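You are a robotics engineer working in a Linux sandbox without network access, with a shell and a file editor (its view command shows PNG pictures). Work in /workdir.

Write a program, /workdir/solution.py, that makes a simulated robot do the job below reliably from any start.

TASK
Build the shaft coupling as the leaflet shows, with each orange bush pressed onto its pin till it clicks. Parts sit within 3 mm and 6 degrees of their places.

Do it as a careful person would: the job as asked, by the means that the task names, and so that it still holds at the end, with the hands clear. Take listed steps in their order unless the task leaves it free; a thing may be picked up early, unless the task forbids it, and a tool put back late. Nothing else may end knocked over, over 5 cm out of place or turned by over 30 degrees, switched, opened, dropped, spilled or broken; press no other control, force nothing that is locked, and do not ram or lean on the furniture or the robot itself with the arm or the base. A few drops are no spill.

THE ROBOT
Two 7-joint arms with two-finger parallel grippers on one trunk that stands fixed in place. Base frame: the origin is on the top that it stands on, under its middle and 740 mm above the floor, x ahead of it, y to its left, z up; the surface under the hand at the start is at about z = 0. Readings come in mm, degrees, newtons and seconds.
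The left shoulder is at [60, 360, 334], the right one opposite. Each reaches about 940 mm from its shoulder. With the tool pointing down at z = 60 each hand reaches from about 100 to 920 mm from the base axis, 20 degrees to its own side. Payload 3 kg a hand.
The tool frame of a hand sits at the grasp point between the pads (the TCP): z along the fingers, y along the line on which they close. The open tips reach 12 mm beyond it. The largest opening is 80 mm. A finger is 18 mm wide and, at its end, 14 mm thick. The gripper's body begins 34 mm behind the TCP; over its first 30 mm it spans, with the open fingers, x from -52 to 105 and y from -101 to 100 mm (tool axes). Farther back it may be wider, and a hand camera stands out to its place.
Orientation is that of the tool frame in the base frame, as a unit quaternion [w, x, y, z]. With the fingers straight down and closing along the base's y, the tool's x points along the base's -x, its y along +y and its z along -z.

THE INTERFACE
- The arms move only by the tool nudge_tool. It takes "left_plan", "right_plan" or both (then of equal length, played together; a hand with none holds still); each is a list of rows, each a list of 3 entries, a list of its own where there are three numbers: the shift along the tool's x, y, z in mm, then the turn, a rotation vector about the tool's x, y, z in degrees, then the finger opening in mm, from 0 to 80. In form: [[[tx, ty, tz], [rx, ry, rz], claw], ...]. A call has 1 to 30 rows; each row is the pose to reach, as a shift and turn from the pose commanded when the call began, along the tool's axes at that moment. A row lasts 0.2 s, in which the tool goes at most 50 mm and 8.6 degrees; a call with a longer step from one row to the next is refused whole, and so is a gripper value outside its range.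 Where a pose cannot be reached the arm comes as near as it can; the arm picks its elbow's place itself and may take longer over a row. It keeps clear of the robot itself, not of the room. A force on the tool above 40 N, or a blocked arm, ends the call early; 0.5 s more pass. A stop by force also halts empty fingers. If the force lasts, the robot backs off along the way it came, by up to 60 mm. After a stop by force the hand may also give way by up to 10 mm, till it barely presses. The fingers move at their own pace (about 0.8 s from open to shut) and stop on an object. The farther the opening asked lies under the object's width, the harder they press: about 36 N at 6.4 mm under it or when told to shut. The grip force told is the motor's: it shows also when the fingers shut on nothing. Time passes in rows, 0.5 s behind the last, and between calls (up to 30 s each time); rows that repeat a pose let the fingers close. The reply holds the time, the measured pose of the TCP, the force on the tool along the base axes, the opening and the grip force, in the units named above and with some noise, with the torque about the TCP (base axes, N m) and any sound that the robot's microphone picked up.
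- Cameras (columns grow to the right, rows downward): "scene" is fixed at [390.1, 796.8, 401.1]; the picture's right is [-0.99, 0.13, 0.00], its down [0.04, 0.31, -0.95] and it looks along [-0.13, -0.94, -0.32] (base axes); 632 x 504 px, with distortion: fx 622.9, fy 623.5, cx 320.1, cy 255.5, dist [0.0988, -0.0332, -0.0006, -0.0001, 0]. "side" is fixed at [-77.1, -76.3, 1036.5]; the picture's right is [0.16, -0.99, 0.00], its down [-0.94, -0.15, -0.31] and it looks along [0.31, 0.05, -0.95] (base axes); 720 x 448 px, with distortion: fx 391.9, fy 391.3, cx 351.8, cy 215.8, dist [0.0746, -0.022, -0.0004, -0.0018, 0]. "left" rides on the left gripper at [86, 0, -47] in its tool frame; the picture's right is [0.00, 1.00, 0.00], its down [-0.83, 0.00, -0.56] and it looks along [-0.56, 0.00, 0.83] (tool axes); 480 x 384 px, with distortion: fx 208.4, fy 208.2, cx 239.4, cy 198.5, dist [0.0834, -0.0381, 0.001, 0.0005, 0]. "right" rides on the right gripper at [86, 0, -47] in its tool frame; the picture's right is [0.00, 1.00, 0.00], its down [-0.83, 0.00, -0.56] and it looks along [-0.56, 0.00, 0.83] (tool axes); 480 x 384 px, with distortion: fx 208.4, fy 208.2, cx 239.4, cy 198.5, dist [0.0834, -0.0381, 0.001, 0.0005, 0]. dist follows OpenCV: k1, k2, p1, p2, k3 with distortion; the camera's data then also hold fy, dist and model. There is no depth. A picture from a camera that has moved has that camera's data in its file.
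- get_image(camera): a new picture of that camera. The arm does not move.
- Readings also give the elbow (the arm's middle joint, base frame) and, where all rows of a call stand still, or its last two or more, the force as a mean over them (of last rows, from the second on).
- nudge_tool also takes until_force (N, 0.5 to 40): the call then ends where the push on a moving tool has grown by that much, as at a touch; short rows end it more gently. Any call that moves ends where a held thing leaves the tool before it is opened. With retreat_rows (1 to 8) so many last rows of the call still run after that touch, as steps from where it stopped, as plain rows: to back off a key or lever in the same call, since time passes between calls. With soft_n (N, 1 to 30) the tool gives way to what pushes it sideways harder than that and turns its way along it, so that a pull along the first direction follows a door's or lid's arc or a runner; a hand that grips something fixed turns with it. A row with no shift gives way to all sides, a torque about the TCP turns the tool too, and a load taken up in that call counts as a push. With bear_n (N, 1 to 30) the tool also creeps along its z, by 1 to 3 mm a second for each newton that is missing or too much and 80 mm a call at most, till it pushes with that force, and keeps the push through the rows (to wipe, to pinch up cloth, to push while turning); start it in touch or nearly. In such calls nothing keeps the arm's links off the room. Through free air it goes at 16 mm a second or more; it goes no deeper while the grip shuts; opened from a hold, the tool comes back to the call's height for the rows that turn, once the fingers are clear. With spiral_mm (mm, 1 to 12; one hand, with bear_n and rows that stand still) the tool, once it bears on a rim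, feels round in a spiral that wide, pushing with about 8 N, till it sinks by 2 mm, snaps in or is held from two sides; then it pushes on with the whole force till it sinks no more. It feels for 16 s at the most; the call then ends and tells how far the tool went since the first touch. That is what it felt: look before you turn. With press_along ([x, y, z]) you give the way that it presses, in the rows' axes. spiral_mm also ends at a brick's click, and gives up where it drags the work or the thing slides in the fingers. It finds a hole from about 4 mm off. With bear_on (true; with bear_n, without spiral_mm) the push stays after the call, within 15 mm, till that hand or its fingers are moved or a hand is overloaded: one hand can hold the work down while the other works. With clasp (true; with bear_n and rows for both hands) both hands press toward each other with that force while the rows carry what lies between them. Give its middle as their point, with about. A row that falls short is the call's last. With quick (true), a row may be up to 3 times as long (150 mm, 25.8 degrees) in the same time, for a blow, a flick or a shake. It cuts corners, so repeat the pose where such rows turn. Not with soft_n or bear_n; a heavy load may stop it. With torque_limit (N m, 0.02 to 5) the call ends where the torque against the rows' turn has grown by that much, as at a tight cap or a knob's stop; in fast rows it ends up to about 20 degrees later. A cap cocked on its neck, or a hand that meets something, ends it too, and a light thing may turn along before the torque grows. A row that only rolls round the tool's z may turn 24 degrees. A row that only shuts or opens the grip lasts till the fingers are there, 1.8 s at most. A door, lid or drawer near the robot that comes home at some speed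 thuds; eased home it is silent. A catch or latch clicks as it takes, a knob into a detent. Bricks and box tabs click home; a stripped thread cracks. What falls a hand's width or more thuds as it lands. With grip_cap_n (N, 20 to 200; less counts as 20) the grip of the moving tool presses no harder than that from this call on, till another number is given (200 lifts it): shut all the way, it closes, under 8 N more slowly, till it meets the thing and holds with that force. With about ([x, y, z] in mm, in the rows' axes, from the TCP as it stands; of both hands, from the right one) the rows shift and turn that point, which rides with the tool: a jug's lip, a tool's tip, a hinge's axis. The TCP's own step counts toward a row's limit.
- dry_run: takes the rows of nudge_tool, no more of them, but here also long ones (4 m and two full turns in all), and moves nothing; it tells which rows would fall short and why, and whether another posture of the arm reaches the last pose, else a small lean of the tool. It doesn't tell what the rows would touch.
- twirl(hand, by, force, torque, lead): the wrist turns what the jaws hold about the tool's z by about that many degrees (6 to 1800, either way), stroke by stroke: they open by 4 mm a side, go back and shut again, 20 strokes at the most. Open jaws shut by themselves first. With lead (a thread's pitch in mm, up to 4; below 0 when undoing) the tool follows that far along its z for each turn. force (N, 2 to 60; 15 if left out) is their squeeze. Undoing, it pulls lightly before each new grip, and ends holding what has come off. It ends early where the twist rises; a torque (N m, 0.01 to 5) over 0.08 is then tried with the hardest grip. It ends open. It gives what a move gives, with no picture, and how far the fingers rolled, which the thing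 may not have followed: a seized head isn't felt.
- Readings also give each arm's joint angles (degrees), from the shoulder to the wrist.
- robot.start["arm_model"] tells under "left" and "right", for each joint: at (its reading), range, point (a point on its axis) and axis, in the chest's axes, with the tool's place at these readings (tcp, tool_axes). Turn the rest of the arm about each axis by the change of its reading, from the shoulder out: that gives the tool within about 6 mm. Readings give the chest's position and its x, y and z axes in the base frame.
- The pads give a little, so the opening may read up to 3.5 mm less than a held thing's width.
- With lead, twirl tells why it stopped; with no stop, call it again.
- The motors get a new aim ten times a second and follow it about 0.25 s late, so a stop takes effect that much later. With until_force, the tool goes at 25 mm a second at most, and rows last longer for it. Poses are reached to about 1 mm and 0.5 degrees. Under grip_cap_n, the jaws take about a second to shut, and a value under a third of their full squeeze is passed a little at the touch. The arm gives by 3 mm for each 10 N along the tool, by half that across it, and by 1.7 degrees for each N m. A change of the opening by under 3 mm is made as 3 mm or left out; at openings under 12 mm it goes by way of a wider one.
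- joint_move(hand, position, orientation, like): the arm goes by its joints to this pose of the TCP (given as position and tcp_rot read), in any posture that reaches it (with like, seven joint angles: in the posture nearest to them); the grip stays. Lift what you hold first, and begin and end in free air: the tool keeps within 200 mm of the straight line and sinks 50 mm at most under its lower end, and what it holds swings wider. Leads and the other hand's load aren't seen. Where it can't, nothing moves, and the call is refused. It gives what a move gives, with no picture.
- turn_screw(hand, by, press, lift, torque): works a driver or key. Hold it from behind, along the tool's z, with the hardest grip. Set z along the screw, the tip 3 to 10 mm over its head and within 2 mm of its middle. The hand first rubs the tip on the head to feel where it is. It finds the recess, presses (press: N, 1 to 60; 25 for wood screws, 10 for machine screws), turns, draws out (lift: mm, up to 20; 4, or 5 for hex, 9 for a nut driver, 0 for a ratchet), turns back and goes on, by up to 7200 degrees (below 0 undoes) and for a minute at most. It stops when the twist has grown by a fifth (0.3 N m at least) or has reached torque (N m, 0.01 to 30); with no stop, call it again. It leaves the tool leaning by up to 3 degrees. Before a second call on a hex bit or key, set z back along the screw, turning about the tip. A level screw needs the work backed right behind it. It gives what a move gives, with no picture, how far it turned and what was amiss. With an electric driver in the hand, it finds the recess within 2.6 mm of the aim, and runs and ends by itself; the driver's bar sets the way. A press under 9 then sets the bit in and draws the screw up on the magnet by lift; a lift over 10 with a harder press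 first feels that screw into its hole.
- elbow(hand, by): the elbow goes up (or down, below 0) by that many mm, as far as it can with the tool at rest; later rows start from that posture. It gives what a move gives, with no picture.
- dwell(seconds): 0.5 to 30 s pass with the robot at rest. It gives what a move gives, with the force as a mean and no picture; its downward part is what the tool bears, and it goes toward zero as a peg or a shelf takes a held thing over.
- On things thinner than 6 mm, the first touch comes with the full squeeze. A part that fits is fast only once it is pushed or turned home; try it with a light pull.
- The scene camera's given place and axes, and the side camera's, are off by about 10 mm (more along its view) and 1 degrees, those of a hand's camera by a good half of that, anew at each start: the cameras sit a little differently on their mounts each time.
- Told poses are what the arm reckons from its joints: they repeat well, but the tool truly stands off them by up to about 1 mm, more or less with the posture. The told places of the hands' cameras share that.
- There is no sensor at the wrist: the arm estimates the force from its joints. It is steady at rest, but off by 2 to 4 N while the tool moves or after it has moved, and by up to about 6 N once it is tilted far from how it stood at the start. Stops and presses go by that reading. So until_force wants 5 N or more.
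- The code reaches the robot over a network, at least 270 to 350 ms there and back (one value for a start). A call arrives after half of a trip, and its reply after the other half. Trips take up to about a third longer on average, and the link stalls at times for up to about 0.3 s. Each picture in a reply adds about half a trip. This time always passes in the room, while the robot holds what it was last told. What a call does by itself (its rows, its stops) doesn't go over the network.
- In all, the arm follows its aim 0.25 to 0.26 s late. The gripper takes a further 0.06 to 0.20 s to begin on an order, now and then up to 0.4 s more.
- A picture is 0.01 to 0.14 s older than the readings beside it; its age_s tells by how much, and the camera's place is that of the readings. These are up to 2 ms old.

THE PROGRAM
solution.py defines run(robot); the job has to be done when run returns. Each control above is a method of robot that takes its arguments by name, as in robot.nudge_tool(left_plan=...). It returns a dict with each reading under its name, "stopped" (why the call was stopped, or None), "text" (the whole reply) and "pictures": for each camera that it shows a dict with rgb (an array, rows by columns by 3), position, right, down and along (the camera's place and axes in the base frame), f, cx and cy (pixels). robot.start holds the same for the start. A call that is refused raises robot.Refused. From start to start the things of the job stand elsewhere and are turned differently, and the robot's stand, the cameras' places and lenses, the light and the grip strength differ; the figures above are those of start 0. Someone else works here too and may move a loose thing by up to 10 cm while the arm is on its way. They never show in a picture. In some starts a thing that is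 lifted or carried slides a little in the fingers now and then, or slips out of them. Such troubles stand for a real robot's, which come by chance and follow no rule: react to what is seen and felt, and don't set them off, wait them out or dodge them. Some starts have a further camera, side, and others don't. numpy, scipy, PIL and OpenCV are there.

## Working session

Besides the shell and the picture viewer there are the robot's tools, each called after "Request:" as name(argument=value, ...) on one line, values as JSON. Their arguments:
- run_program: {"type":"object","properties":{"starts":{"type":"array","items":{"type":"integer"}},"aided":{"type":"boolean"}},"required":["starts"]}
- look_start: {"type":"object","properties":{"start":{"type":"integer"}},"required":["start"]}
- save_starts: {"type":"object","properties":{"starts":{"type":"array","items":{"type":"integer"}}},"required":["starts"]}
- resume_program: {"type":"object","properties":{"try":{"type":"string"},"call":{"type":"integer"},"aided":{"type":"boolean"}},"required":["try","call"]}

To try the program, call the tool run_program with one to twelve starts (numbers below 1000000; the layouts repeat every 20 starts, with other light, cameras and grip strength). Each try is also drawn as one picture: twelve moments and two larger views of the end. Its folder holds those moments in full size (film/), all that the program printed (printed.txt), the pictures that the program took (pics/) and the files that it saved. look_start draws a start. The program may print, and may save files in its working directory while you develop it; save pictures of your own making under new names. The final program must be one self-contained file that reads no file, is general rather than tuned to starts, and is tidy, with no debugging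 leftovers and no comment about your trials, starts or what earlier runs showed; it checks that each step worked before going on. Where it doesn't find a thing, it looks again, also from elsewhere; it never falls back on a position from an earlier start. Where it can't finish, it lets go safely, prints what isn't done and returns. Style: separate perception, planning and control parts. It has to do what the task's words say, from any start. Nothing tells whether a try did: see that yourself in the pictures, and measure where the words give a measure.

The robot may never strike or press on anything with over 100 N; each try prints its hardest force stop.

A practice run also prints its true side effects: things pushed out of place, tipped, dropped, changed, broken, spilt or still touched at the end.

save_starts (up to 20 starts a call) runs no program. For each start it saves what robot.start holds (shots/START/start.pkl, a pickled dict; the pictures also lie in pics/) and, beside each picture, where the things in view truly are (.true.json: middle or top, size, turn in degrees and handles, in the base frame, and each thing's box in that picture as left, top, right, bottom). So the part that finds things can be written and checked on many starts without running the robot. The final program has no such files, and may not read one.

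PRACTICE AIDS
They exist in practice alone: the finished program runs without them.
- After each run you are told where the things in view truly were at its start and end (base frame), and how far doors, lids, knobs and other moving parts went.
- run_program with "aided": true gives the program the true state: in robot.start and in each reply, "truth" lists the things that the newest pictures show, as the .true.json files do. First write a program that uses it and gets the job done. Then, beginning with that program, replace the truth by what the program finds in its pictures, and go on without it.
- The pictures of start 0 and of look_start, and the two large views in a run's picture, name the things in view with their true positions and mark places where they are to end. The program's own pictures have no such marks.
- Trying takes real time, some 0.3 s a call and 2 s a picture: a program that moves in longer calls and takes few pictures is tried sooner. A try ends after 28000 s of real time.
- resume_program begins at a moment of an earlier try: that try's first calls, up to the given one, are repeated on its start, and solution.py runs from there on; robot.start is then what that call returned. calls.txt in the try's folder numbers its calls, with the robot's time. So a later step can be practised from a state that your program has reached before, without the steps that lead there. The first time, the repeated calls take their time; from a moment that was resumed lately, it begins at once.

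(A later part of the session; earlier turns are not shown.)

View /workdir/v/all_side.png

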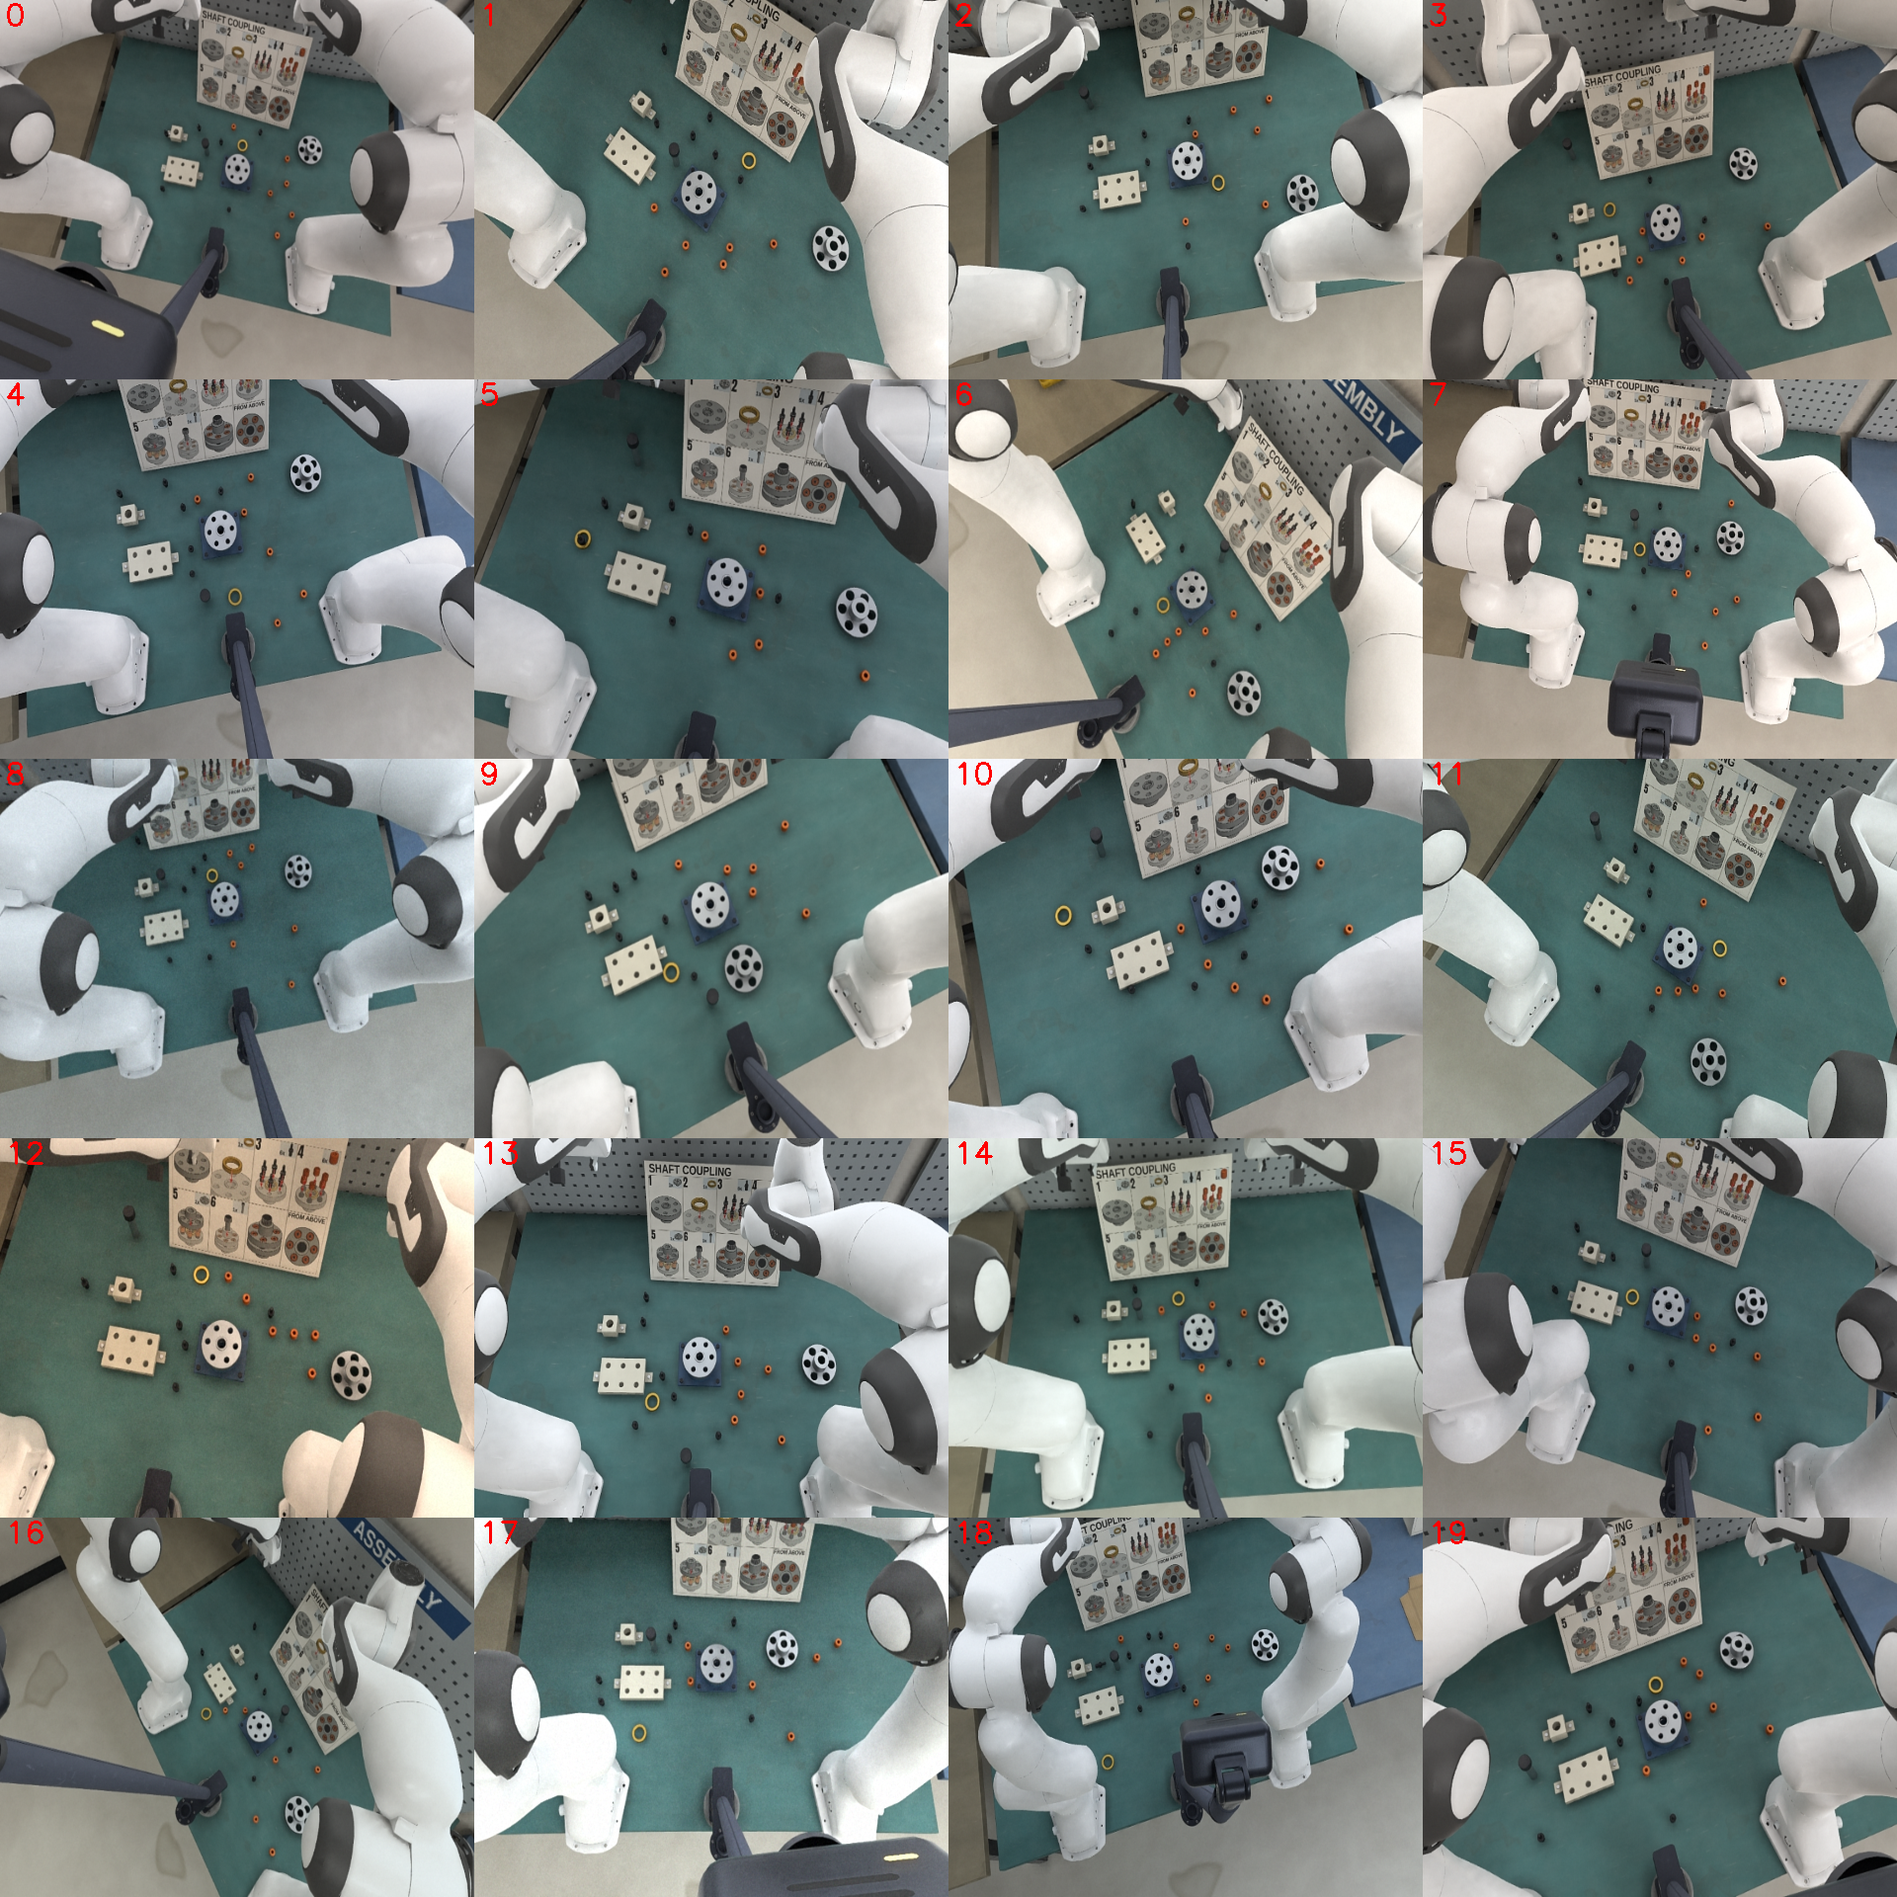

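View /workdir/v/all_scene.png

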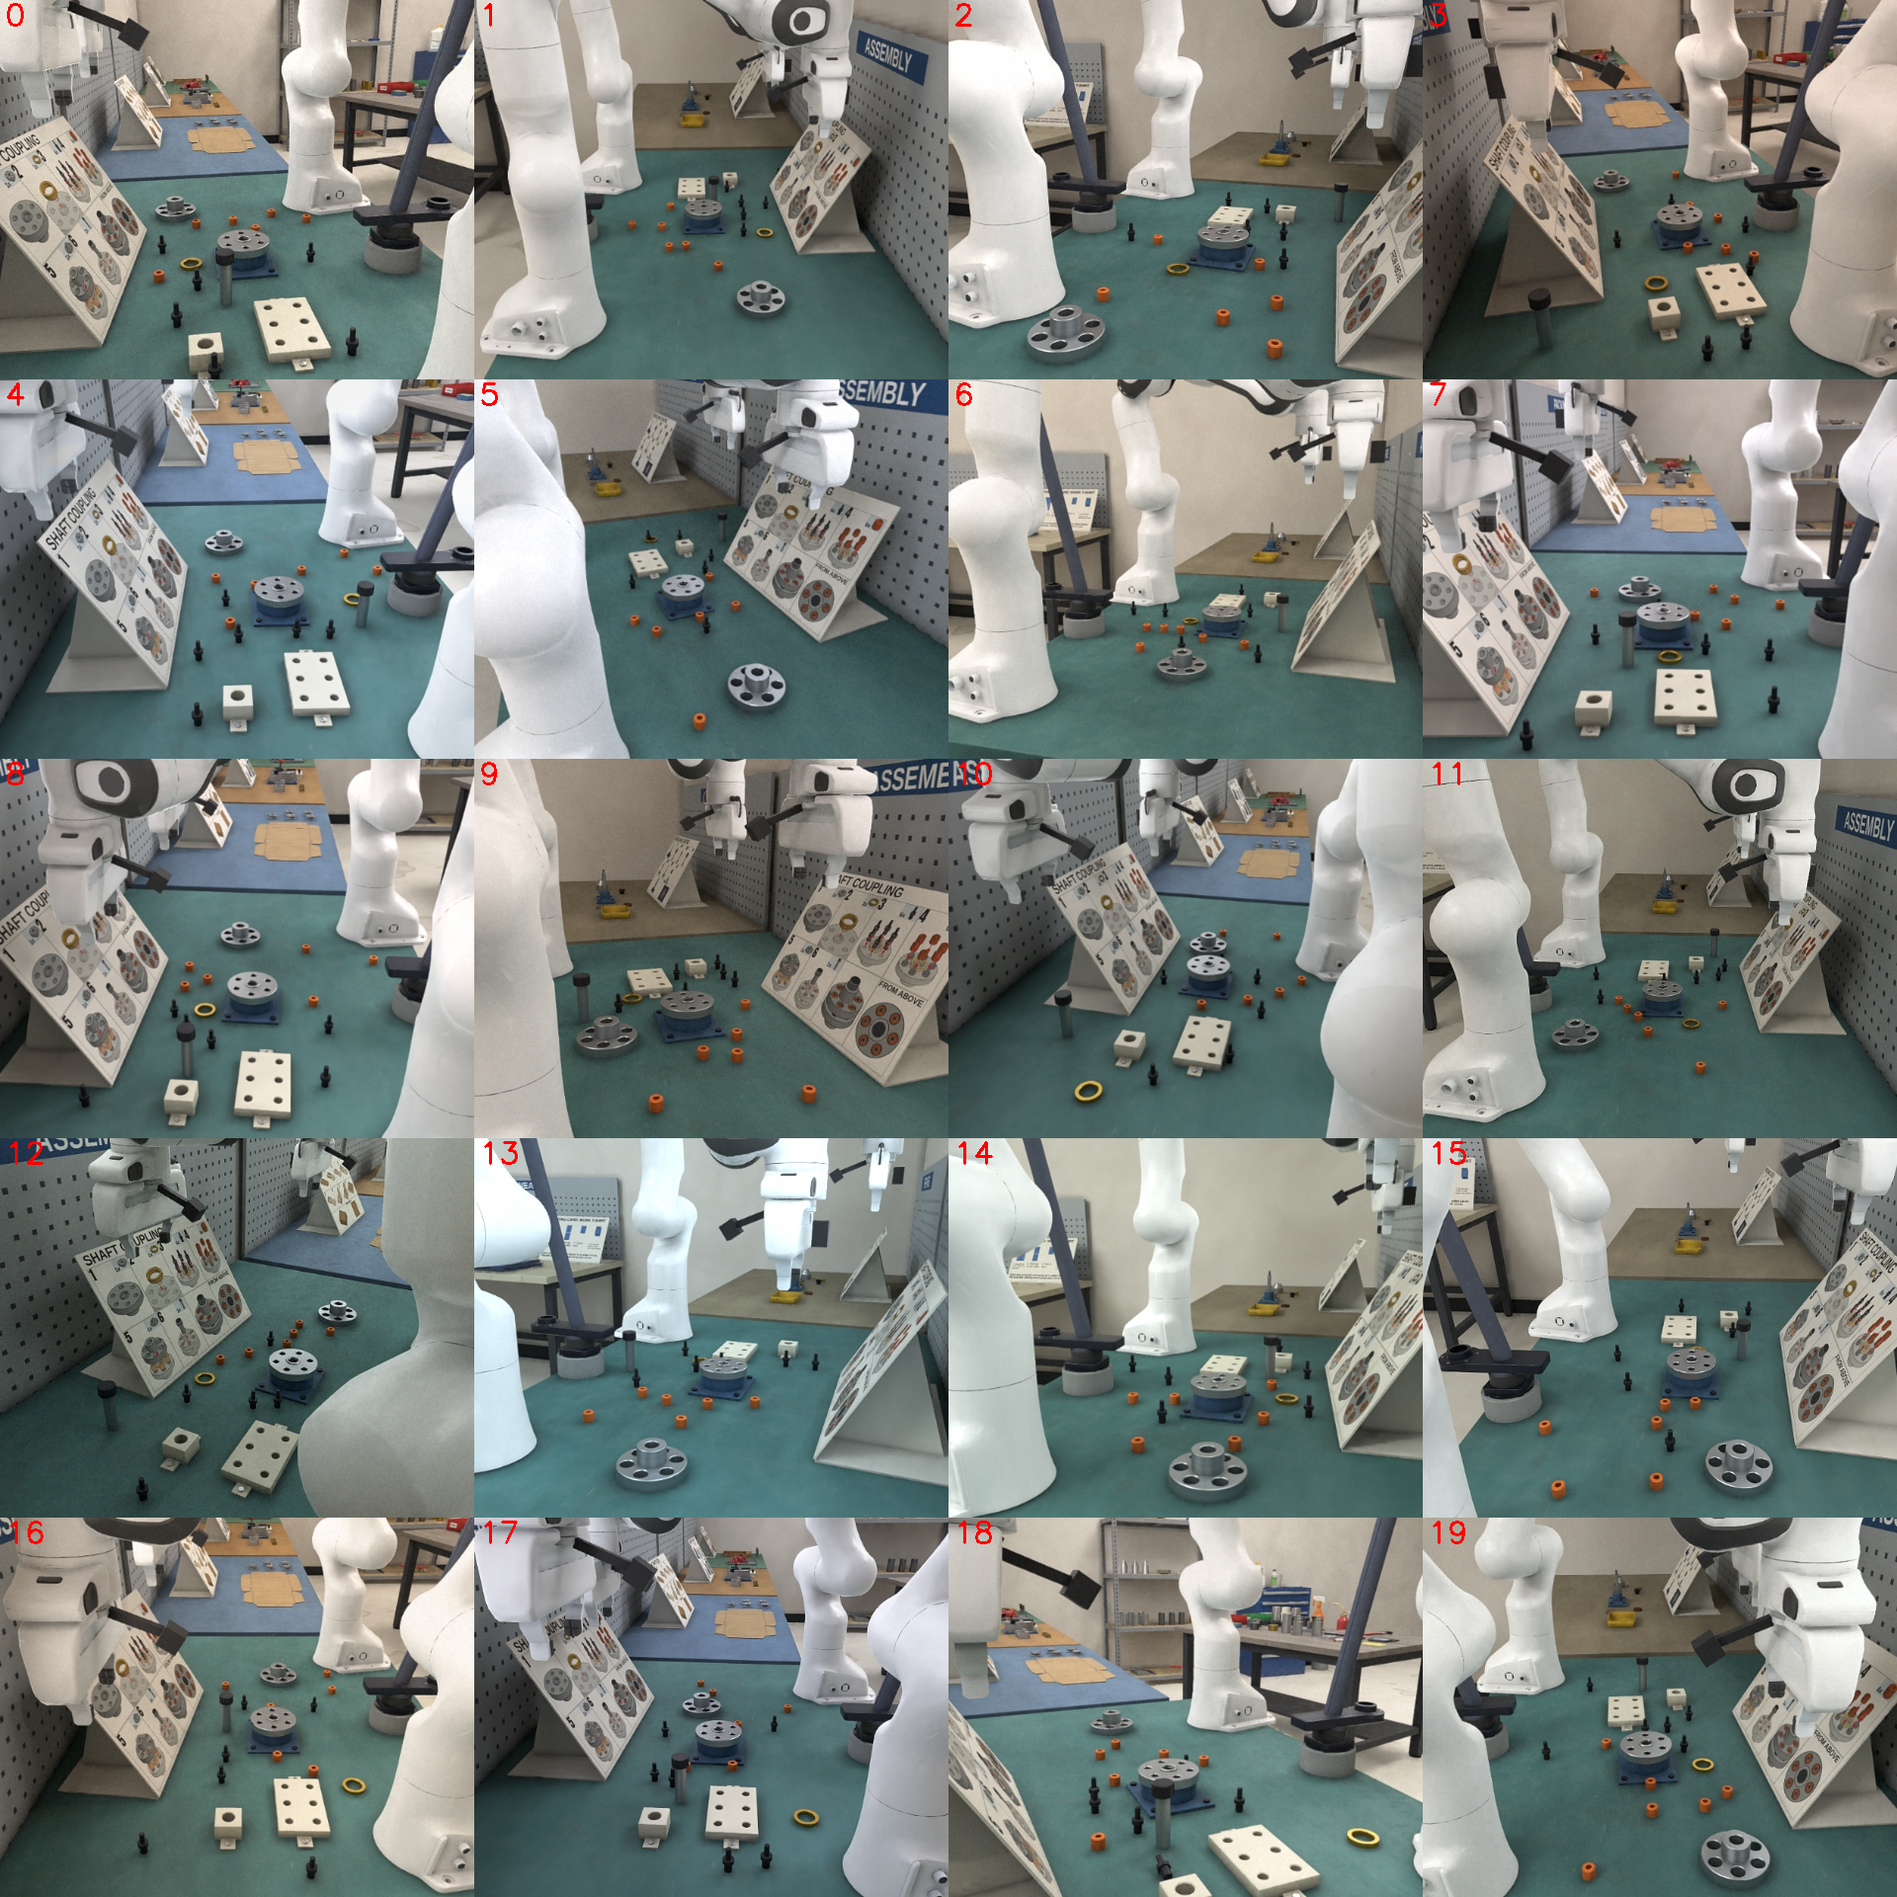

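```bash
cd /workdir; cat > truth.py <<'E'
import json,glob,numpy as np
def truth(s):
    out={}
    for f in glob.glob(f'shots/{s}/pics/*.true.json'):
        for t in json.load(open(f))['things']:
            out[(t['name'],tuple(t['centre']))]=t
    return list(out.values())
if __name__=='__main__':
    for s in range(20):
        T=truth(s)
        print('==',s)
        for n in sorted(set(t['name'] for t in T)):
            print('  ',n[:12],[tuple(int(v) for v in t['centre'])+((t['tilt'],) if t['tilt'] else ())+((int(t['yaw']),) if n in('leaflet',) else ()) for t in T if t['name']==n])
E
python3 truth.py; python3 -c "import matplotlib; print(matplotlib.__version__)"; pip list 2>/dev/null; which gcc g++ cc
```

```text
== 0
   brass distan [(381, -46, 4)]
   drive pin [(361, 282, 24), (408, 150, 20), (151, -27, 20), (437, -115, 20), (373, 46, 20), (173, 252, 20)]
   leaflet [(589, -35, 133, -95)]
   line-up bar [(328, 99, 47)]
   orange bush [(105, -228, 9), (363, -240, 9), (277, -246, 9), (440, 3, 9), (179, -278, 9), (234, -184, 9)]
   upper coupli [(410, -331, 22)]
== 1
   brass distan [(489, -12, 4)]
   drive pin [(432, -18, 20), (442, 161, 20), (441, 77, 20), (582, 373, 20), (511, 146, 20), (405, 271, 20)]
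   leaflet [(646, 96, 133, -89)]
   line-up bar [(361, 166, 47)]
   orange bush [(360, -176, 9), (235, 153, 9), (242, -84, 9), (136, 41, 9), (217, 27, 9), (283, -78, 9)]
   upper coupli [(442, -311, 22)]
== 2
   brass distan [(270, -186, 4)]
   drive pin [(432, 42, 20), (450, -112, 20), (260, 259, 20), (122, -63, 20), (354, 40, 20), (368, 228, 20)]
   leaflet [(641, -182, 133, -89)]
   line-up bar [(541, 217, 47)]
   orange bush [(183, -64, 9), (391, -338, 9), (473, -394, 9), (409, -129, 9), (191, -326, 9), (459, -268, 9)]
   upper coupli [(202, -448, 22)]
== 3
   brass distan [(315, 192, 4)]
   drive pin [(214, 370, 20), (275, 380, 20), (220, -126, 20), (138, 194, 20), (87, 36, 20), (371, 37, 20)]
   leaflet [(507, 4, 133, -90)]
   line-up bar [(501, 304, 47)]
   orange bush [(178, -106, 9), (130, -26, 9), (158, 112, 9), (113, 151, 9), (231, 90, 9), (165, -330, 9)]
   upper coupli [(356, -305, 22)]
== 4
   brass distan [(119, -10, 4)]
   drive pin [(436, 168, 20), (365, 120, 20), (256, 109, 20), (194, 113, 20), (430, 315, 20), (389, -6, 20)]
   leaflet [(578, 30, 133, -90)]
   line-up bar [(127, 77, 47)]
   orange bush [(93, -222, 9), (412, -108, 9), (324, -72, 9), (380, 72, 9), (37, -129, 9), (211, -136, 9)]
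   upper coupli [(393, -286, 22)]
== 5
   brass distan [(342, 408, 4)]
   drive pin [(429, 133, 20), (335, 406, 20), (339, -122, 20), (229, 125, 20), (431, 375, 20), (472, 197, 20)]
   leaflet [(618, -22, 133, -85)]
   line-up bar [(558, 324, 47)]
   orange bush [(434, -63, 9), (238, -93, 9), (341, -75, 9), (244, -348, 9), (427, 93, 9), (203, -36, 9)]
   upper coupli [(361, -314, 22)]
== 6
   brass distan [(237, 141, 4)]
   drive pin [(314, 452, 20), (60, 172, 20), (281, -73, 20), (153, 176, 20), (380, 235, 20), (454, -84, 20)]
   leaflet [(623, 96, 133, -91)]
   line-up bar [(478, 134, 47)]
   orange bush [(149, 50, 9), (194, 53, 9), (309, 5, 9), (238, 54, 9), (412, -12, 9), (188, -89, 9)]
   upper coupli [(315, -178, 22)]
== 7
   brass distan [(317, 109, 4)]
   drive pin [(170, 266, 20), (453, 51, 20), (146, 106, 20), (254, 86, 20), (341, -95, 20), (493, 356, 20)]
   leaflet [(622, 123, 133, -89)]
   line-up bar [(387, 134, 47)]
   orange bush [(213, -247, 9), (171, -176, 9), (206, -28, 9), (75, -146, 9), (494, -209, 9), (265, -71, 9)]
   upper coupli [(388, -213, 22)]
== 8
   brass distan [(422, 44, 4)]
   drive pin [(479, 63, 20), (567, 302, 20), (446, 108, 20), (182, 89, 20), (197, 229, 20), (393, 152, 20)]
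   leaflet [(635, 54, 133, -90)]
   line-up bar [(423, 220, 47)]
   orange bush [(62, -185, 9), (207, 0, 9), (476, -32, 9), (433, -67, 9), (215, -228, 9), (482, -117, 9)]
   upper coupli [(379, -274, 22)]
== 9
   brass distan [(245, 105, 4)]
   drive pin [(212, 52, 20), (364, 207, 20), (355, 80, 20), (482, 125, 20), (481, 254, 20), (473, 180, 20)]
   leaflet [(644, -103, 133, -87)]
   line-up bar [(145, 30, 47)]
   orange bush [(325, -166, 9), (228, -280, 9), (438, -316, 9), (400, -120, 9), (376, -189, 9), (462, 2, 9)]
   upper coupli [(180, -75, 22)]
== 10
   brass distan [(448, 203, 4)]
   drive pin [(430, -164, 20), (312, -281, 20), (218, -216, 20), (242, 77, 20), (199, -75, 20), (356, 159, 20)]
   leaflet [(556, -228, 133, -90)]
   line-up bar [(552, 71, 47)]
   orange bush [(231, -122, 9), (323, -80, 9), (340, -480, 9), (165, -171, 9), (118, -238, 9), (185, -492, 9)]
   upper coupli [(365, -375, 22)]
== 11
   brass distan [(402, -92, 4)]
   drive pin [(504, 268, 20), (482, 193, 20), (133, 177, 20), (419, 165, 20), (329, 137, 20), (172, 16, 20)]
   leaflet [(650, 95, 133, -89)]
   line-up bar [(479, 395, 47)]
   orange bush [(305, -145, 9), (218, 20, 9), (276, -72, 9), (482, 6, 9), (246, -30, 9), (419, -286, 9)]
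   upper coupli [(150, -178, 22)]
== 12
   brass distan [(491, -7, 4)]
   drive pin [(486, 69, 20), (364, 28, 20), (428, -206, 20), (418, 294, 20), (236, 10, 20), (323, 4, 20)]
   leaflet [(637, -119, 133, -92)]
   line-up bar [(562, 194, 47)]
   orange bush [(316, -323, 9), (495, -81, 9), (452, -137, 9), (398, -325, 9), (393, -270, 9), (390, -215, 9)]
   upper coupli [(327, -420, 22)]
== 13
   brass distan [(235, 147, 4)]
   drive pin [(293, 120, 20), (500, 186, 20), (159, -47, 20), (244, 83, 20), (178, 189, 20), (432, 190, 20)]
   leaflet [(649, -34, 133, -92)]
   line-up bar [(101, 39, 47)]
   orange bush [(417, -69, 9), (153, -224, 9), (254, -112, 9), (334, -105, 9), (195, -92, 9), (316, -195, 9)]
   upper coupli [(331, -347, 22)]
== 14
   brass distan [(397, 21, 4)]
   drive pin [(154, 56, 20), (45, 125, 20), (429, 169, 20), (438, -46, 20), (353, 364, 20), (204, -133, 20)]
   leaflet [(571, 52, 133, -87)]
   line-up bar [(352, 154, 47)]
   orange bush [(198, -43, 9), (338, -198, 9), (203, -238, 9), (363, 80, 9), (121, -58, 9), (368, -93, 9)]
   upper coupli [(321, -293, 22)]
== 15
   brass distan [(340, 229, 4)]
   drive pin [(476, 456, 20), (301, -101, 20), (293, 468, 20), (425, 317, 20), (205, 69, 20), (164, 183, 20)]
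   leaflet [(618, 121, 133, -95)]
   line-up bar [(439, 207, 47)]
   orange bush [(274, -45, 9), (284, 10, 9), (340, 19, 9), (148, -203, 9), (287, -179, 9), (83, -68, 9)]
   upper coupli [(408, -140, 22)]
== 16
   brass distan [(136, 230, 4)]
   drive pin [(244, 431, 20), (503, 386, 20), (173, -53, 20), (381, 151, 20), (387, 217, 20), (343, -63, 20)]
   leaflet [(570, 45, 133, -97)]
   line-up bar [(383, 36, 47)]
   orange bush [(207, 192, 9), (112, -147, 9), (278, -54, 9), (275, 145, 9), (108, -246, 9), (392, -169, 9)]
   upper coupli [(248, -225, 22)]
== 17
   brass distan [(170, 243, 4)]
   drive pin [(446, 141, 20), (203, -95, 20), (299, 371, 20), (409, 159, 20), (455, -48, 20), (243, 359, 20)]
   leaflet [(625, -64, 133, -93)]
   line-up bar [(388, 207, 47)]
   orange bush [(391, 100, 9), (161, -212, 9), (360, -307, 9), (400, -378, 9), (288, -101, 9), (298, 91, 9)]
   upper coupli [(383, -199, 22)]
== 18
   brass distan [(131, 242, 4)]
   drive pin [(455, 20, 20), (416, 211, 9, 80), (266, -66, 20), (414, 104, 20), (247, 101, 20), (446, -25, 20)]
   leaflet [(644, 43, 133, -87)]
   line-up bar [(394, 153, 47)]
   orange bush [(392, -208, 9), (399, -72, 9), (215, -98, 9), (475, 123, 9), (274, -160, 9), (346, -257, 9)]
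   upper coupli [(318, -392, 22)]
== 19
   brass distan [(440, -105, 4)]
   drive pin [(410, -45, 20), (204, 278, 20), (133, -50, 20), (439, 95, 20), (384, 42, 20), (335, 34, 20)]
   leaflet [(646, -85, 133, -89)]
   line-up bar [(341, 275, 47)]
   orange bush [(422, -236, 9), (333, -167, 9), (331, -243, 9), (468, -202, 9), (251, -15, 9), (233, -372, 9)]
   upper coupli [(445, -364, 22)]Traceback (most recent call last):
  File "<string>", line 1, in <module>
    import matplotlib; print(matplotlib.__version__)
    ^^^^^^^^^^^^^^^^^
ModuleNotFoundError: No module named 'matplotlib'
which: no gcc in (/usr/local/sbin:/usr/local/bin:/usr/sbin:/usr/bin:/sbin:/bin)
which: no g++ in (/usr/local/sbin:/usr/local/bin:/usr/sbin:/usr/bin:/sbin:/bin)
which: no cc in (/usr/local/sbin:/usr/local/bin:/usr/sbin:/usr/bin:/sbin:/bin)
```

```bash
cd /workdir; cat > lib0.py <<'E'
import numpy as np, time, pickle
from scipy.spatial.transform import Rotation as Rot
def q2R(q): return Rot.from_quat([q[1],q[2],q[3],q[0]]).as_matrix()
def R2q(R):
    q=Rot.from_matrix(R).as_quat(); return [float(q[3]),float(q[0]),float(q[1]),float(q[2])]
DOWN=np.diag([-1.,1.,-1.])
def ori(yaw=0,pitch=0):
    return Rot.from_euler('z',yaw,degrees=True).as_matrix()@Rot.from_euler('y',-pitch,degrees=True).as_matrix()@DOWN
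class Arm:
    def __init__(s,robot,name):
        s.r=robot; s.n=name; s.p=np.array(robot.start[name+'_position'],float); s.R=q2R(robot.start[name+'_tcp_rot']); s.w=80.; s.last=robot.start
    def go(s,p,R=None,w=None,step=45,astep=8,hold=0,**kw):
        p=np.array(p,float); R=s.R if R is None else R; w=s.w if w is None else w
        d=s.R.T@(p-s.p); rv=Rot.from_matrix(s.R.T@R).as_rotvec(degrees=True)
        n=int(max(1,np.ceil(np.linalg.norm(d)/step),np.ceil(np.linalg.norm(rv)/astep)))
        rows=[[list(map(float,d*k/n)),list(map(float,rv*k/n)),float(w)] for k in range(1,n+1)]
        rows+=[rows[-1]]*hold
        t=time.time()
        r=s.r.nudge_tool(**{s.n+'_plan':rows},**kw)
        s.p=p;s.R=R;s.w=w;s.last=r
        print(s.n,'go',np.round(p,1),'->',r[s.n+'_position'],r[s.n+'_tcp_rot'],'F',r[s.n+'_wrist_force'],'w',r[s.n+'_width'],'stop',r['stopped'],'t',r['time_s'],list(r.get('pictures',{})),'real %.1f'%(time.time()-t))
        return r
E
cat lib0.py > solution.py; cat >> solution.py <<'E'
def run(robot):
    print([a for a in dir(robot) if not a.startswith('_')])
    L=Arm(robot,'left'); R=Arm(robot,'right')
    log=[]
    def shot(c):
        t=time.time(); r=robot.get_image(camera=c); log.append(r); print('shot',c,list(r['pictures']),r.get('time_s'),'real %.1f'%(time.time()-t)); return r
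    r=R.go([400,-200,340]); print(r['text']); print(list(r))
    for y in (-165,-85,5,95):
        R.go([500,y+0,270],ori(0,20)); r=shot('right')
    print(r['text']); print(list(r))
    for y in (95,5,-85,-165):
        R.go([470,y+10,150],ori(0,20)); r=shot('right')
    R.go([330,-100,200],ori(0,0)); shot('right')
    R.go([300,-27,130],ori(0,0)); shot('right')
    R.go([330,-27,130],ori(0,-25)); shot('right')
    R.go([380,-331,130],ori(0,0)); shot('right')
    R.go([380,-331,70],ori(0,0)); shot('right')
    R.go([380,-331,130],ori(0,0))
    R.go([277,-246,50],ori(0,0)); shot('right')
    R.go([277,-246,200],ori(0,0))
    L.go([400,223,340]); L.go([408,150,160]); shot('left')
    L.go([408,170,65],ori(20)); shot('left')
    L.go([408,170,165],ori(0));
    L.go([300,99,130],ori(0)); shot('left')
    shot('scene'); shot('side')
    pickle.dump(log,open('log.pkl','wb'))
E
```

```text
(no output)
```

Request:
run_program(starts=[0], aided=true)

```text
start 0: the program ran to its end; ended at 45 s after 41 calls; force stops 0; side effects: none; picture: runs/002_start0/film.png
truly, at the start (base frame, mm): brass distance ring middle [381.0, -46.0, 4.0], turned -140.0 degrees; drive pin middle [361.0, 282.0, 24.0], turned -99.0 degrees; drive pin middle [408.0, 150.0, 20.0], turned 140.0 degrees; drive pin middle [151.0, -27.0, 20.0], turned -126.0 degrees; drive pin middle [437.0, -115.0, 20.0], turned 49.0 degrees; drive pin middle [373.0, 46.0, 20.0], turned -40.0 degrees; drive pin middle [173.0, 252.0, 20.0], turned -96.0 degrees; upper coupling half middle [410.0, -331.0, 22.0], turned 99.0 degrees; line-up bar middle [328.0, 99.0, 47.0], turned 53.0 degrees; orange bush middle [105.0, -228.0, 9.0], turned -23.0 degrees; orange bush middle [363.0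, -240.0, 9.0], turned 167.0 degrees; orange bush middle [277.0, -246.0, 9.0], turned -78.0 degrees; orange bush middle [440.0, 3.0, 9.0], turned -106.0 degrees; orange bush middle [179.0, -278.0, 9.0], turned -89.0 degrees; orange bush middle [234.0, -184.0, 9.0], turned 179.0 degrees; leaflet middle [589.0, -35.0, 133.0], turned -95.0 degrees
truly, at the end (base frame, mm): brass distance ring middle [381.0, -46.0, 4.0], turned -140.0 degrees; drive pin middle [361.0, 282.0, 24.0], turned -99.0 degrees; drive pin middle [408.0, 150.0, 20.0], turned 140.0 degrees; drive pin middle [151.0, -27.0, 20.0], turned -126.0 degrees; drive pin middle [437.0, -115.0, 20.0], turned 49.0 degrees; drive pin middle [373.0, 46.0, 20.0], turned -40.0 degrees; drive pin middle [173.0, 252.0, 20.0], turned -96.0 degrees; upper coupling half middle [410.0, -331.0, 22.0], turned 99.0 degrees; line-up bar middle [328.0, 99.0, 47.0], turned 53.0 degrees; orange bush middle [105.0, -228.0, 9.0], turned -23.0 degrees; orange bush middle [363.0, -240.0, 9.0], turned 167.0 degrees; orange bush middle [277.0, -246.0, 9.0], turned -78.0 degrees; orange bush middle [440.0, 3.0, 9.0], turned -106.0 degrees; orange bush middle [179.0, -278.0, 9.0], turned -89.0 degrees; orange bush middle [234.0, -184.0, 9.0], turned 179.0 degrees; lower coupling half middle [280.0, -40.0, 31.0], turned -90.0 degrees
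0.6
shot right ['right'] None real 0.7
right go [470. -75. 150.] -> [470.0, -82.8, 150.3] [0.174, 0.0, 0.985, 0.0] F [-2.0, 1.6, 0.4] w 80.0 stop None t 14.4 [] real 0.9
shot right ['right'] None real 0.5
right go [ 470. -155.  150.] -> [470.7, -162.9, 149.9] [0.174, 0.0, 0.985, 0.002] F [0.5, 1.3, -0.1] w 80.0 stop None t 16.1 [] real 0.7
shot right ['right'] None real 0.5
right go [ 330. -100.  200.] -> [330.0, -107.2, 200.7] [0.001, 0.0, 1.0, 0.002] F [0.7, -1.7, -0.4] w 80.0 stop None t 18.2 [] real 0.8
shot right ['right'] None real 0.8
right go [300. -27. 130.] -> [301.0, -35.7, 130.4] [0.0, 0.001, 1.0, 0.001] F [-1.5, 0.8, 0.4] w 80.0 stop None t 21.0 [] real 1.1
shot right ['right'] None real 0.6
right go [330. -27. 130.] -> [330.5, -35.6, 130.5] [-0.217, 0.0, 0.976, 0.0] F [0.9, -0.5, -1.0] w 80.0 stop None t 23.0 [] real 0.8
shot right ['right'] None real 0.6
right go [ 380. -331.  130.] -> [379.8, -339.7, 130.3] [-0.001, 0.001, 1.0, 0.002] F [1.3, 2.0, 0.3] w 80.0 stop None t 25.7 [] real 1.2
shot right ['right'] None real 0.6
right go [ 380. -331.   70.] -> [379.8, -339.6, 69.9] [-0.001, 0.003, 1.0, -0.001] F [-0.6, -0.2, 0.0] w 80.0 stop None t 27.4 [] real 0.6
shot right ['right'] None real 0.5
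right go [ 380. -331.  130.] -> [379.4, -339.8, 130.4] [0.0, 0.002, 1.0, -0.001] F [1.2, 1.0, 0.5] w 80.0 stop None t 29.1 [] real 0.6
right go [ 277. -246.   50.] -> [277.8, -254.7, 50.4] [0.0, 0.003, 1.0, -0.001] F [0.9, 0.0, 0.8] w 80.0 stop None t 32.4 [] real 1.7
shot right ['right'] None real 0.5
right go [ 277. -246.  200.] -> [277.6, -254.6, 64.2] [0.001, 0.003, 1.0, 0.001] F [0.8, 0.6, 1.7] w 80.0 stop None t 34.3 [] real 0.7
left go [400. 223. 340.] -> [400.1, 222.9, 339.8] [0.002, -0.001, 1.0, 0.0] F [1.7, -0.1, 0.9] w 80.0 stop None t 35.7 [] real 0.9
left go [408. 150. 160.] -> [408.0, 149.8, 160.6] [-0.001, -0.001, 1.0, 0.001] F [0.9, -0.2, 0.6] w 80.0 stop None t 37.6 [] real 0.9
shot left ['left'] None real 0.6
left go [408. 170.  65.] -> [407.6, 169.9, 65.5] [0.002, -0.173, 0.985, 0.001] F [0.8, -2.2, 1.3] w 80.0 stop None t 39.4 [] real 0.8
shot left ['left'] None real 0.7
left go [408. 170. 165.] -> [407.5, 170.3, 165.0] [0.002, 0.001, 1.0, -0.002] F [1.6, -1.4, -0.2] w 80.0 stop None t 41.3 [] real 0.8
left go [300.  99. 130.] -> [299.8, 98.7, 130.5] [0.002, -0.001, 1.0, -0.001] F [1.8, 0.4, -0.4] w 80.0 stop None t 42.9 [] real 0.8
shot left ['left'] None real 0.5
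shot scene ['scene'] None real 0.8
shot side ['side'] None real 0.8
```

```bash
cd /workdir; ls runs runs/002_start0 runs/002_start0/pics; cat runs/002_start0/printed.txt | cut -c1-330 | head -70; cat runs/002_start0/calls.txt | cut -c1-200 | head -12
```

```text
runs:
002_start0

runs/002_start0:
calls.txt
film
film.png
log.pkl
pics
printed.txt
solution.py

runs/002_start0/pics:
000_left.json
000_left.png
000_right.json
000_right.png
000_scene.json
000_scene.png
000_side.json
000_side.png
003_right.json
003_right.png
005_right.json
005_right.png
008_right.json
008_right.png
010_right.json
010_right.png
012_right.json
012_right.png
015_right.json
015_right.png
017_right.json
017_right.png
019_right.json
019_right.png
022_right.json
022_right.png
024_right.json
024_right.png
026_right.json
026_right.png
029_right.json
029_right.png
031_right.json
031_right.png
035_right.json
035_right.png
040_left.json
040_left.png
043_left.json
043_left.png
046_left.json
046_left.png
047_scene.json
047_scene.png
048_side.json
048_side.png
['Refused', 'start']
right go [ 400. -200.  340.] -> [399.7, -199.6, 340.0] [0.001, 0.0, 1.0, -0.001] F [1.8, 0.7, 0.5] w 80.0 stop None t 1.5 [] real 0.7
time_s: 1.5
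left_position: [521.6, 223.0, 349.1]
left_tcp_rot: [-0.001, 0.0, 1.0, 0.0]
left_wrist_force: [0.5, 0.1, 1.0]
left_torque: [0.01, 0.06, 0.0]
left_width: 80.0
left_gripper_force: 0.1
left_joint angles: [9.1, -12.1, 7.1, 129.4, 1.7, 62.6, 15.3]
left_elbow: [71.8, 347.8, 659.9]
right_position: [399.7, -199.6, 340.0]
right_tcp_rot: [0.001, 0.0, 1.0, -0.001]
right_wrist_force: [1.8, 0.7, 0.5]
right_torque: [-0.18, 0.08, -0.22]
right_width: 80.0
right_gripper_force: 0.0
right_joint angles: [12.3, -31.8, 12.0, 147.9, 6.9, 63.3, 19.4]
right_elbow: [-38.8, -364.1, 645.0]
right joints allow a turn about the tool's z of: [130.0, -290.0]
chest position: [-0.1, 0.0, 333.9]
chest axes: [[1.0, -0.0001, 0.0], [0.0001, 1.0, 0.0], [0.0, 0.0, 1.0]]
['stopped', 'text', 'time_s', 'left_position', 'left_tcp_rot', 'left_wrist_force', 'left_torque', 'left_width', 'left_gripper_force', 'left_joint angles', 'left_elbow', 'right_position', 'right_tcp_rot', 'right_wrist_force', 'right_torque', 'right_width', 'right_gripper_force', 'right_joint angles', 'right_elbow', "right joints 
right go [ 500. -165.  270.] -> [499.9, -164.3, 270.4] [0.171, 0.001, 0.985, -0.001] F [-0.5, 0.2, -0.5] w 80.0 stop None t 2.9 [] real 0.6
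shot right ['right'] None real 0.6
right go [500. -85. 270.] -> [500.1, -83.9, 269.9] [0.174, 0.0, 0.985, -0.002] F [0.0, 0.4, 1.5] w 80.0 stop None t 4.6 [] real 0.6
shot right ['right'] None real 0.6
right go [500.   5. 270.] -> [499.8, 5.2, 270.2] [0.174, 0.001, 0.985, -0.002] F [-1.1, 0.3, 1.4] w 80.0 stop None t 6.3 [] real 0.6
shot right ['right'] None real 0.7
right go [500.  95. 270.] -> [500.4, 86.6, 270.2] [0.174, 0.0, 0.985, -0.002] F [-1.4, 0.2, 1.9] w 80.0 stop None t 8.0 [] real 0.7
shot right ['right'] None real 0.5
taken
['stopped', 'text', 'taken', 'truth', 'pictures']
right go [470. 105. 150.] -> [470.3, 96.5, 149.7] [0.174, 0.0, 0.985, -0.001] F [-0.5, 2.0, 0.7] w 80.0 stop None t 10.1 [] real 0.8
shot right ['right'] None real 0.5
right go [470.  15. 150.] -> [470.0, 6.6, 150.5] [0.175, 0.0, 0.984, 0.002] F [-0.3, 1.7, -0.3] w 80.0 stop None t 11.9 [] real 0.6
shot right ['right'] None real 0.7
right go [470. -75. 150.] -> [470.0, -82.8, 150.3] [0.174, 0.0, 0.985, 0.0] F [-2.0, 1.6, 0.4] w 80.0 stop None t 14.4 [] real 0.9
shot right ['right'] None real 0.5
right go [ 470. -155.  150.] -> [470.7, -162.9, 149.9] [0.174, 0.0, 0.985, 0.002] F [0.5, 1.3, -0.1] w 80.0 stop None t 16.1 [] real 0.7
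shot right ['right'] None real 0.5
right go [ 330. -100.  200.] -> [330.0, -107.2, 200.7] [0.001, 0.0, 1.0, 0.002] F [0.7, -1.7, -0.4] w 80.0 stop None t 18.2 [] real 0.8
shot right ['right'] None real 0.8
right go [300. -27. 130.] -> [301.0, -35.7, 130.4] [0.0, 0.001, 1.0, 0.001] F [-1.5, 0.8, 0.4] w 80.0 stop None t 21.0 [] real 1.1
shot right ['right'] None real 0.6
right go [330. -27. 130.] -> [330.5, -35.6, 130.5] [-0.217, 0.0, 0.976, 0.0] F [0.9, -0.5, -1.0] w 80.0 stop None t 23.0 [] real 0.8
shot right ['right'] None real 0.6
right go [ 380. -331.  130.] -> [379.8, -339.7, 130.3] [-0.001, 0.001, 1.0, 0.002] F [1.3, 2.0, 0.3] w 80.0 stop None t 25.7 [] real 1.2
shot right ['right'] None real 0.6
right go [ 380. -331.   70.] -> [379.8, -339.6, 69.9] [-0.001, 0.003, 1.0, -0.001] F [-0.6, -0.2, 0.0] w 80.0 stop None t 27.4 [] real 0.6
shot right ['right'] None real 0.5
right go [ 380. -331.  130.] -> [379.4, -339.8, 130.4] [0.0, 0.002, 1.0, -0.001] F [1.2, 1.0, 0.5] w 80.0 stop None t 29.1 [] real 0.6
right go [ 277. -246.   50.] -> [277.8, -254.7, 50.4] [0.0, 0.003, 1.0, -0.001] F [0.9, 0.0, 0.8] w 80.0 stop None t 32.4 [] real 1.7
shot right ['right'] None real 0.5
right go [ 277. -246.  200.] -> [277.6, -254.6, 64.2] [0.001, 0.003, 1.0, 0.001] F [0.8, 0.6, 1.7] w 80.0 stop None t 34.3 [] real 0.7
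left go [400. 223. 340.] -> [400.1, 222.9, 339.8] [0.002, -0.001, 1.0, 0.0] F [1.7, -0.1, 0.9] w 80.0 stop None t 35.7 [] real 0.9
left go [408. 150. 160.] -> [408.0, 149.8, 160.6] [-0.001, -0.001, 1.0, 0.001] F [0.9, -0.2, 0.6] w 80.0 stop None t 37.6 [] real 0.9
shot left ['left'] None real 0.6
left go [408. 170.  65.] -> [407.6, 169.9, 65.5] [0.002, -0.173, 0.985, 0.001] F [0.8, -2.2, 1.3] w 80.0 stop None t 39.4 [] real 0.8
shot left ['left'] None real 0.7
left go [408. 170. 165.] -> [407.5, 170.3, 165.0] [0.002, 0.001, 1.0, -0.002] F [1.6, -1.4, -0.2] w 80.0 stop None t 41.3 [] real 0.8
left go [300.  99. 130.] -> [299.8, 98.7, 130.5] [0.002, -0.001, 1.0, -0.001] F [1.8, 0.4, -0.4] w 80.0 stop None t 42.9 [] real 0.8
shot left ['left'] None real 0.5
shot scene ['scene'] None real 0.8
shot side ['side'] None real 0.8
1 1.5 s nudge_tool
2 2.9 s nudge_tool
3 3.2 s get_image
4 4.6 s nudge_tool
5 4.9 s get_image
6 6.3 s nudge_tool
7 6.6 s get_image
8 8.0 s nudge_tool
9 8.3 s get_image
10 10.1 s nudge_tool
11 10.5 s get_image
12 11.9 s nudge_tool
```

```bash
cd /workdir; cat > mont.py <<'E'
import cv2,sys,numpy as np,os
def mont(files,out,cols=3,scale=1.0,crop=None):
    ims=[]
    for f in files:
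        im=cv2.imread(f) if isinstance(f,str) else f
        if crop: im=im[crop[1]:crop[3],crop[0]:crop[2]]
        im=cv2.resize(im,None,fx=scale,fy=scale,interpolation=cv2.INTER_CUBIC)
        if isinstance(f,str): cv2.putText(im,os.path.basename(f)[:-4],(3,14),0,0.5,(0,255,255),1)
        ims.append(im)
    h=max(i.shape[0] for i in ims); w=max(i.shape[1] for i in ims)
    ims=[cv2.copyMakeBorder(i,0,h-i.shape[0],0,w-i.shape[1],0) for i in ims]
    while len(ims)%cols: ims.append(np.zeros_like(ims[0]))
    cv2.imwrite(out,np.vstack([np.hstack(ims[i:i+cols]) for i in range(0,len(ims),cols)]))
if __name__=='__main__':
    mont(sys.argv[4:],sys.argv[1],int(sys.argv[2]),float(sys.argv[3]))
E
P=runs/002_start0/pics; python3 mont.py v/a.png 2 2 $P/005_right.png $P/008_right.png $P/015_right.png $P/017_right.png
python3 mont.py v/b.png 3 1.3 $P/022_right.png $P/024_right.png $P/026_right.png $P/029_right.png $P/031_right.png $P/035_right.png $P/040_left.png $P/043_left.png $P/046_left.png
```

```text
(no output)
```

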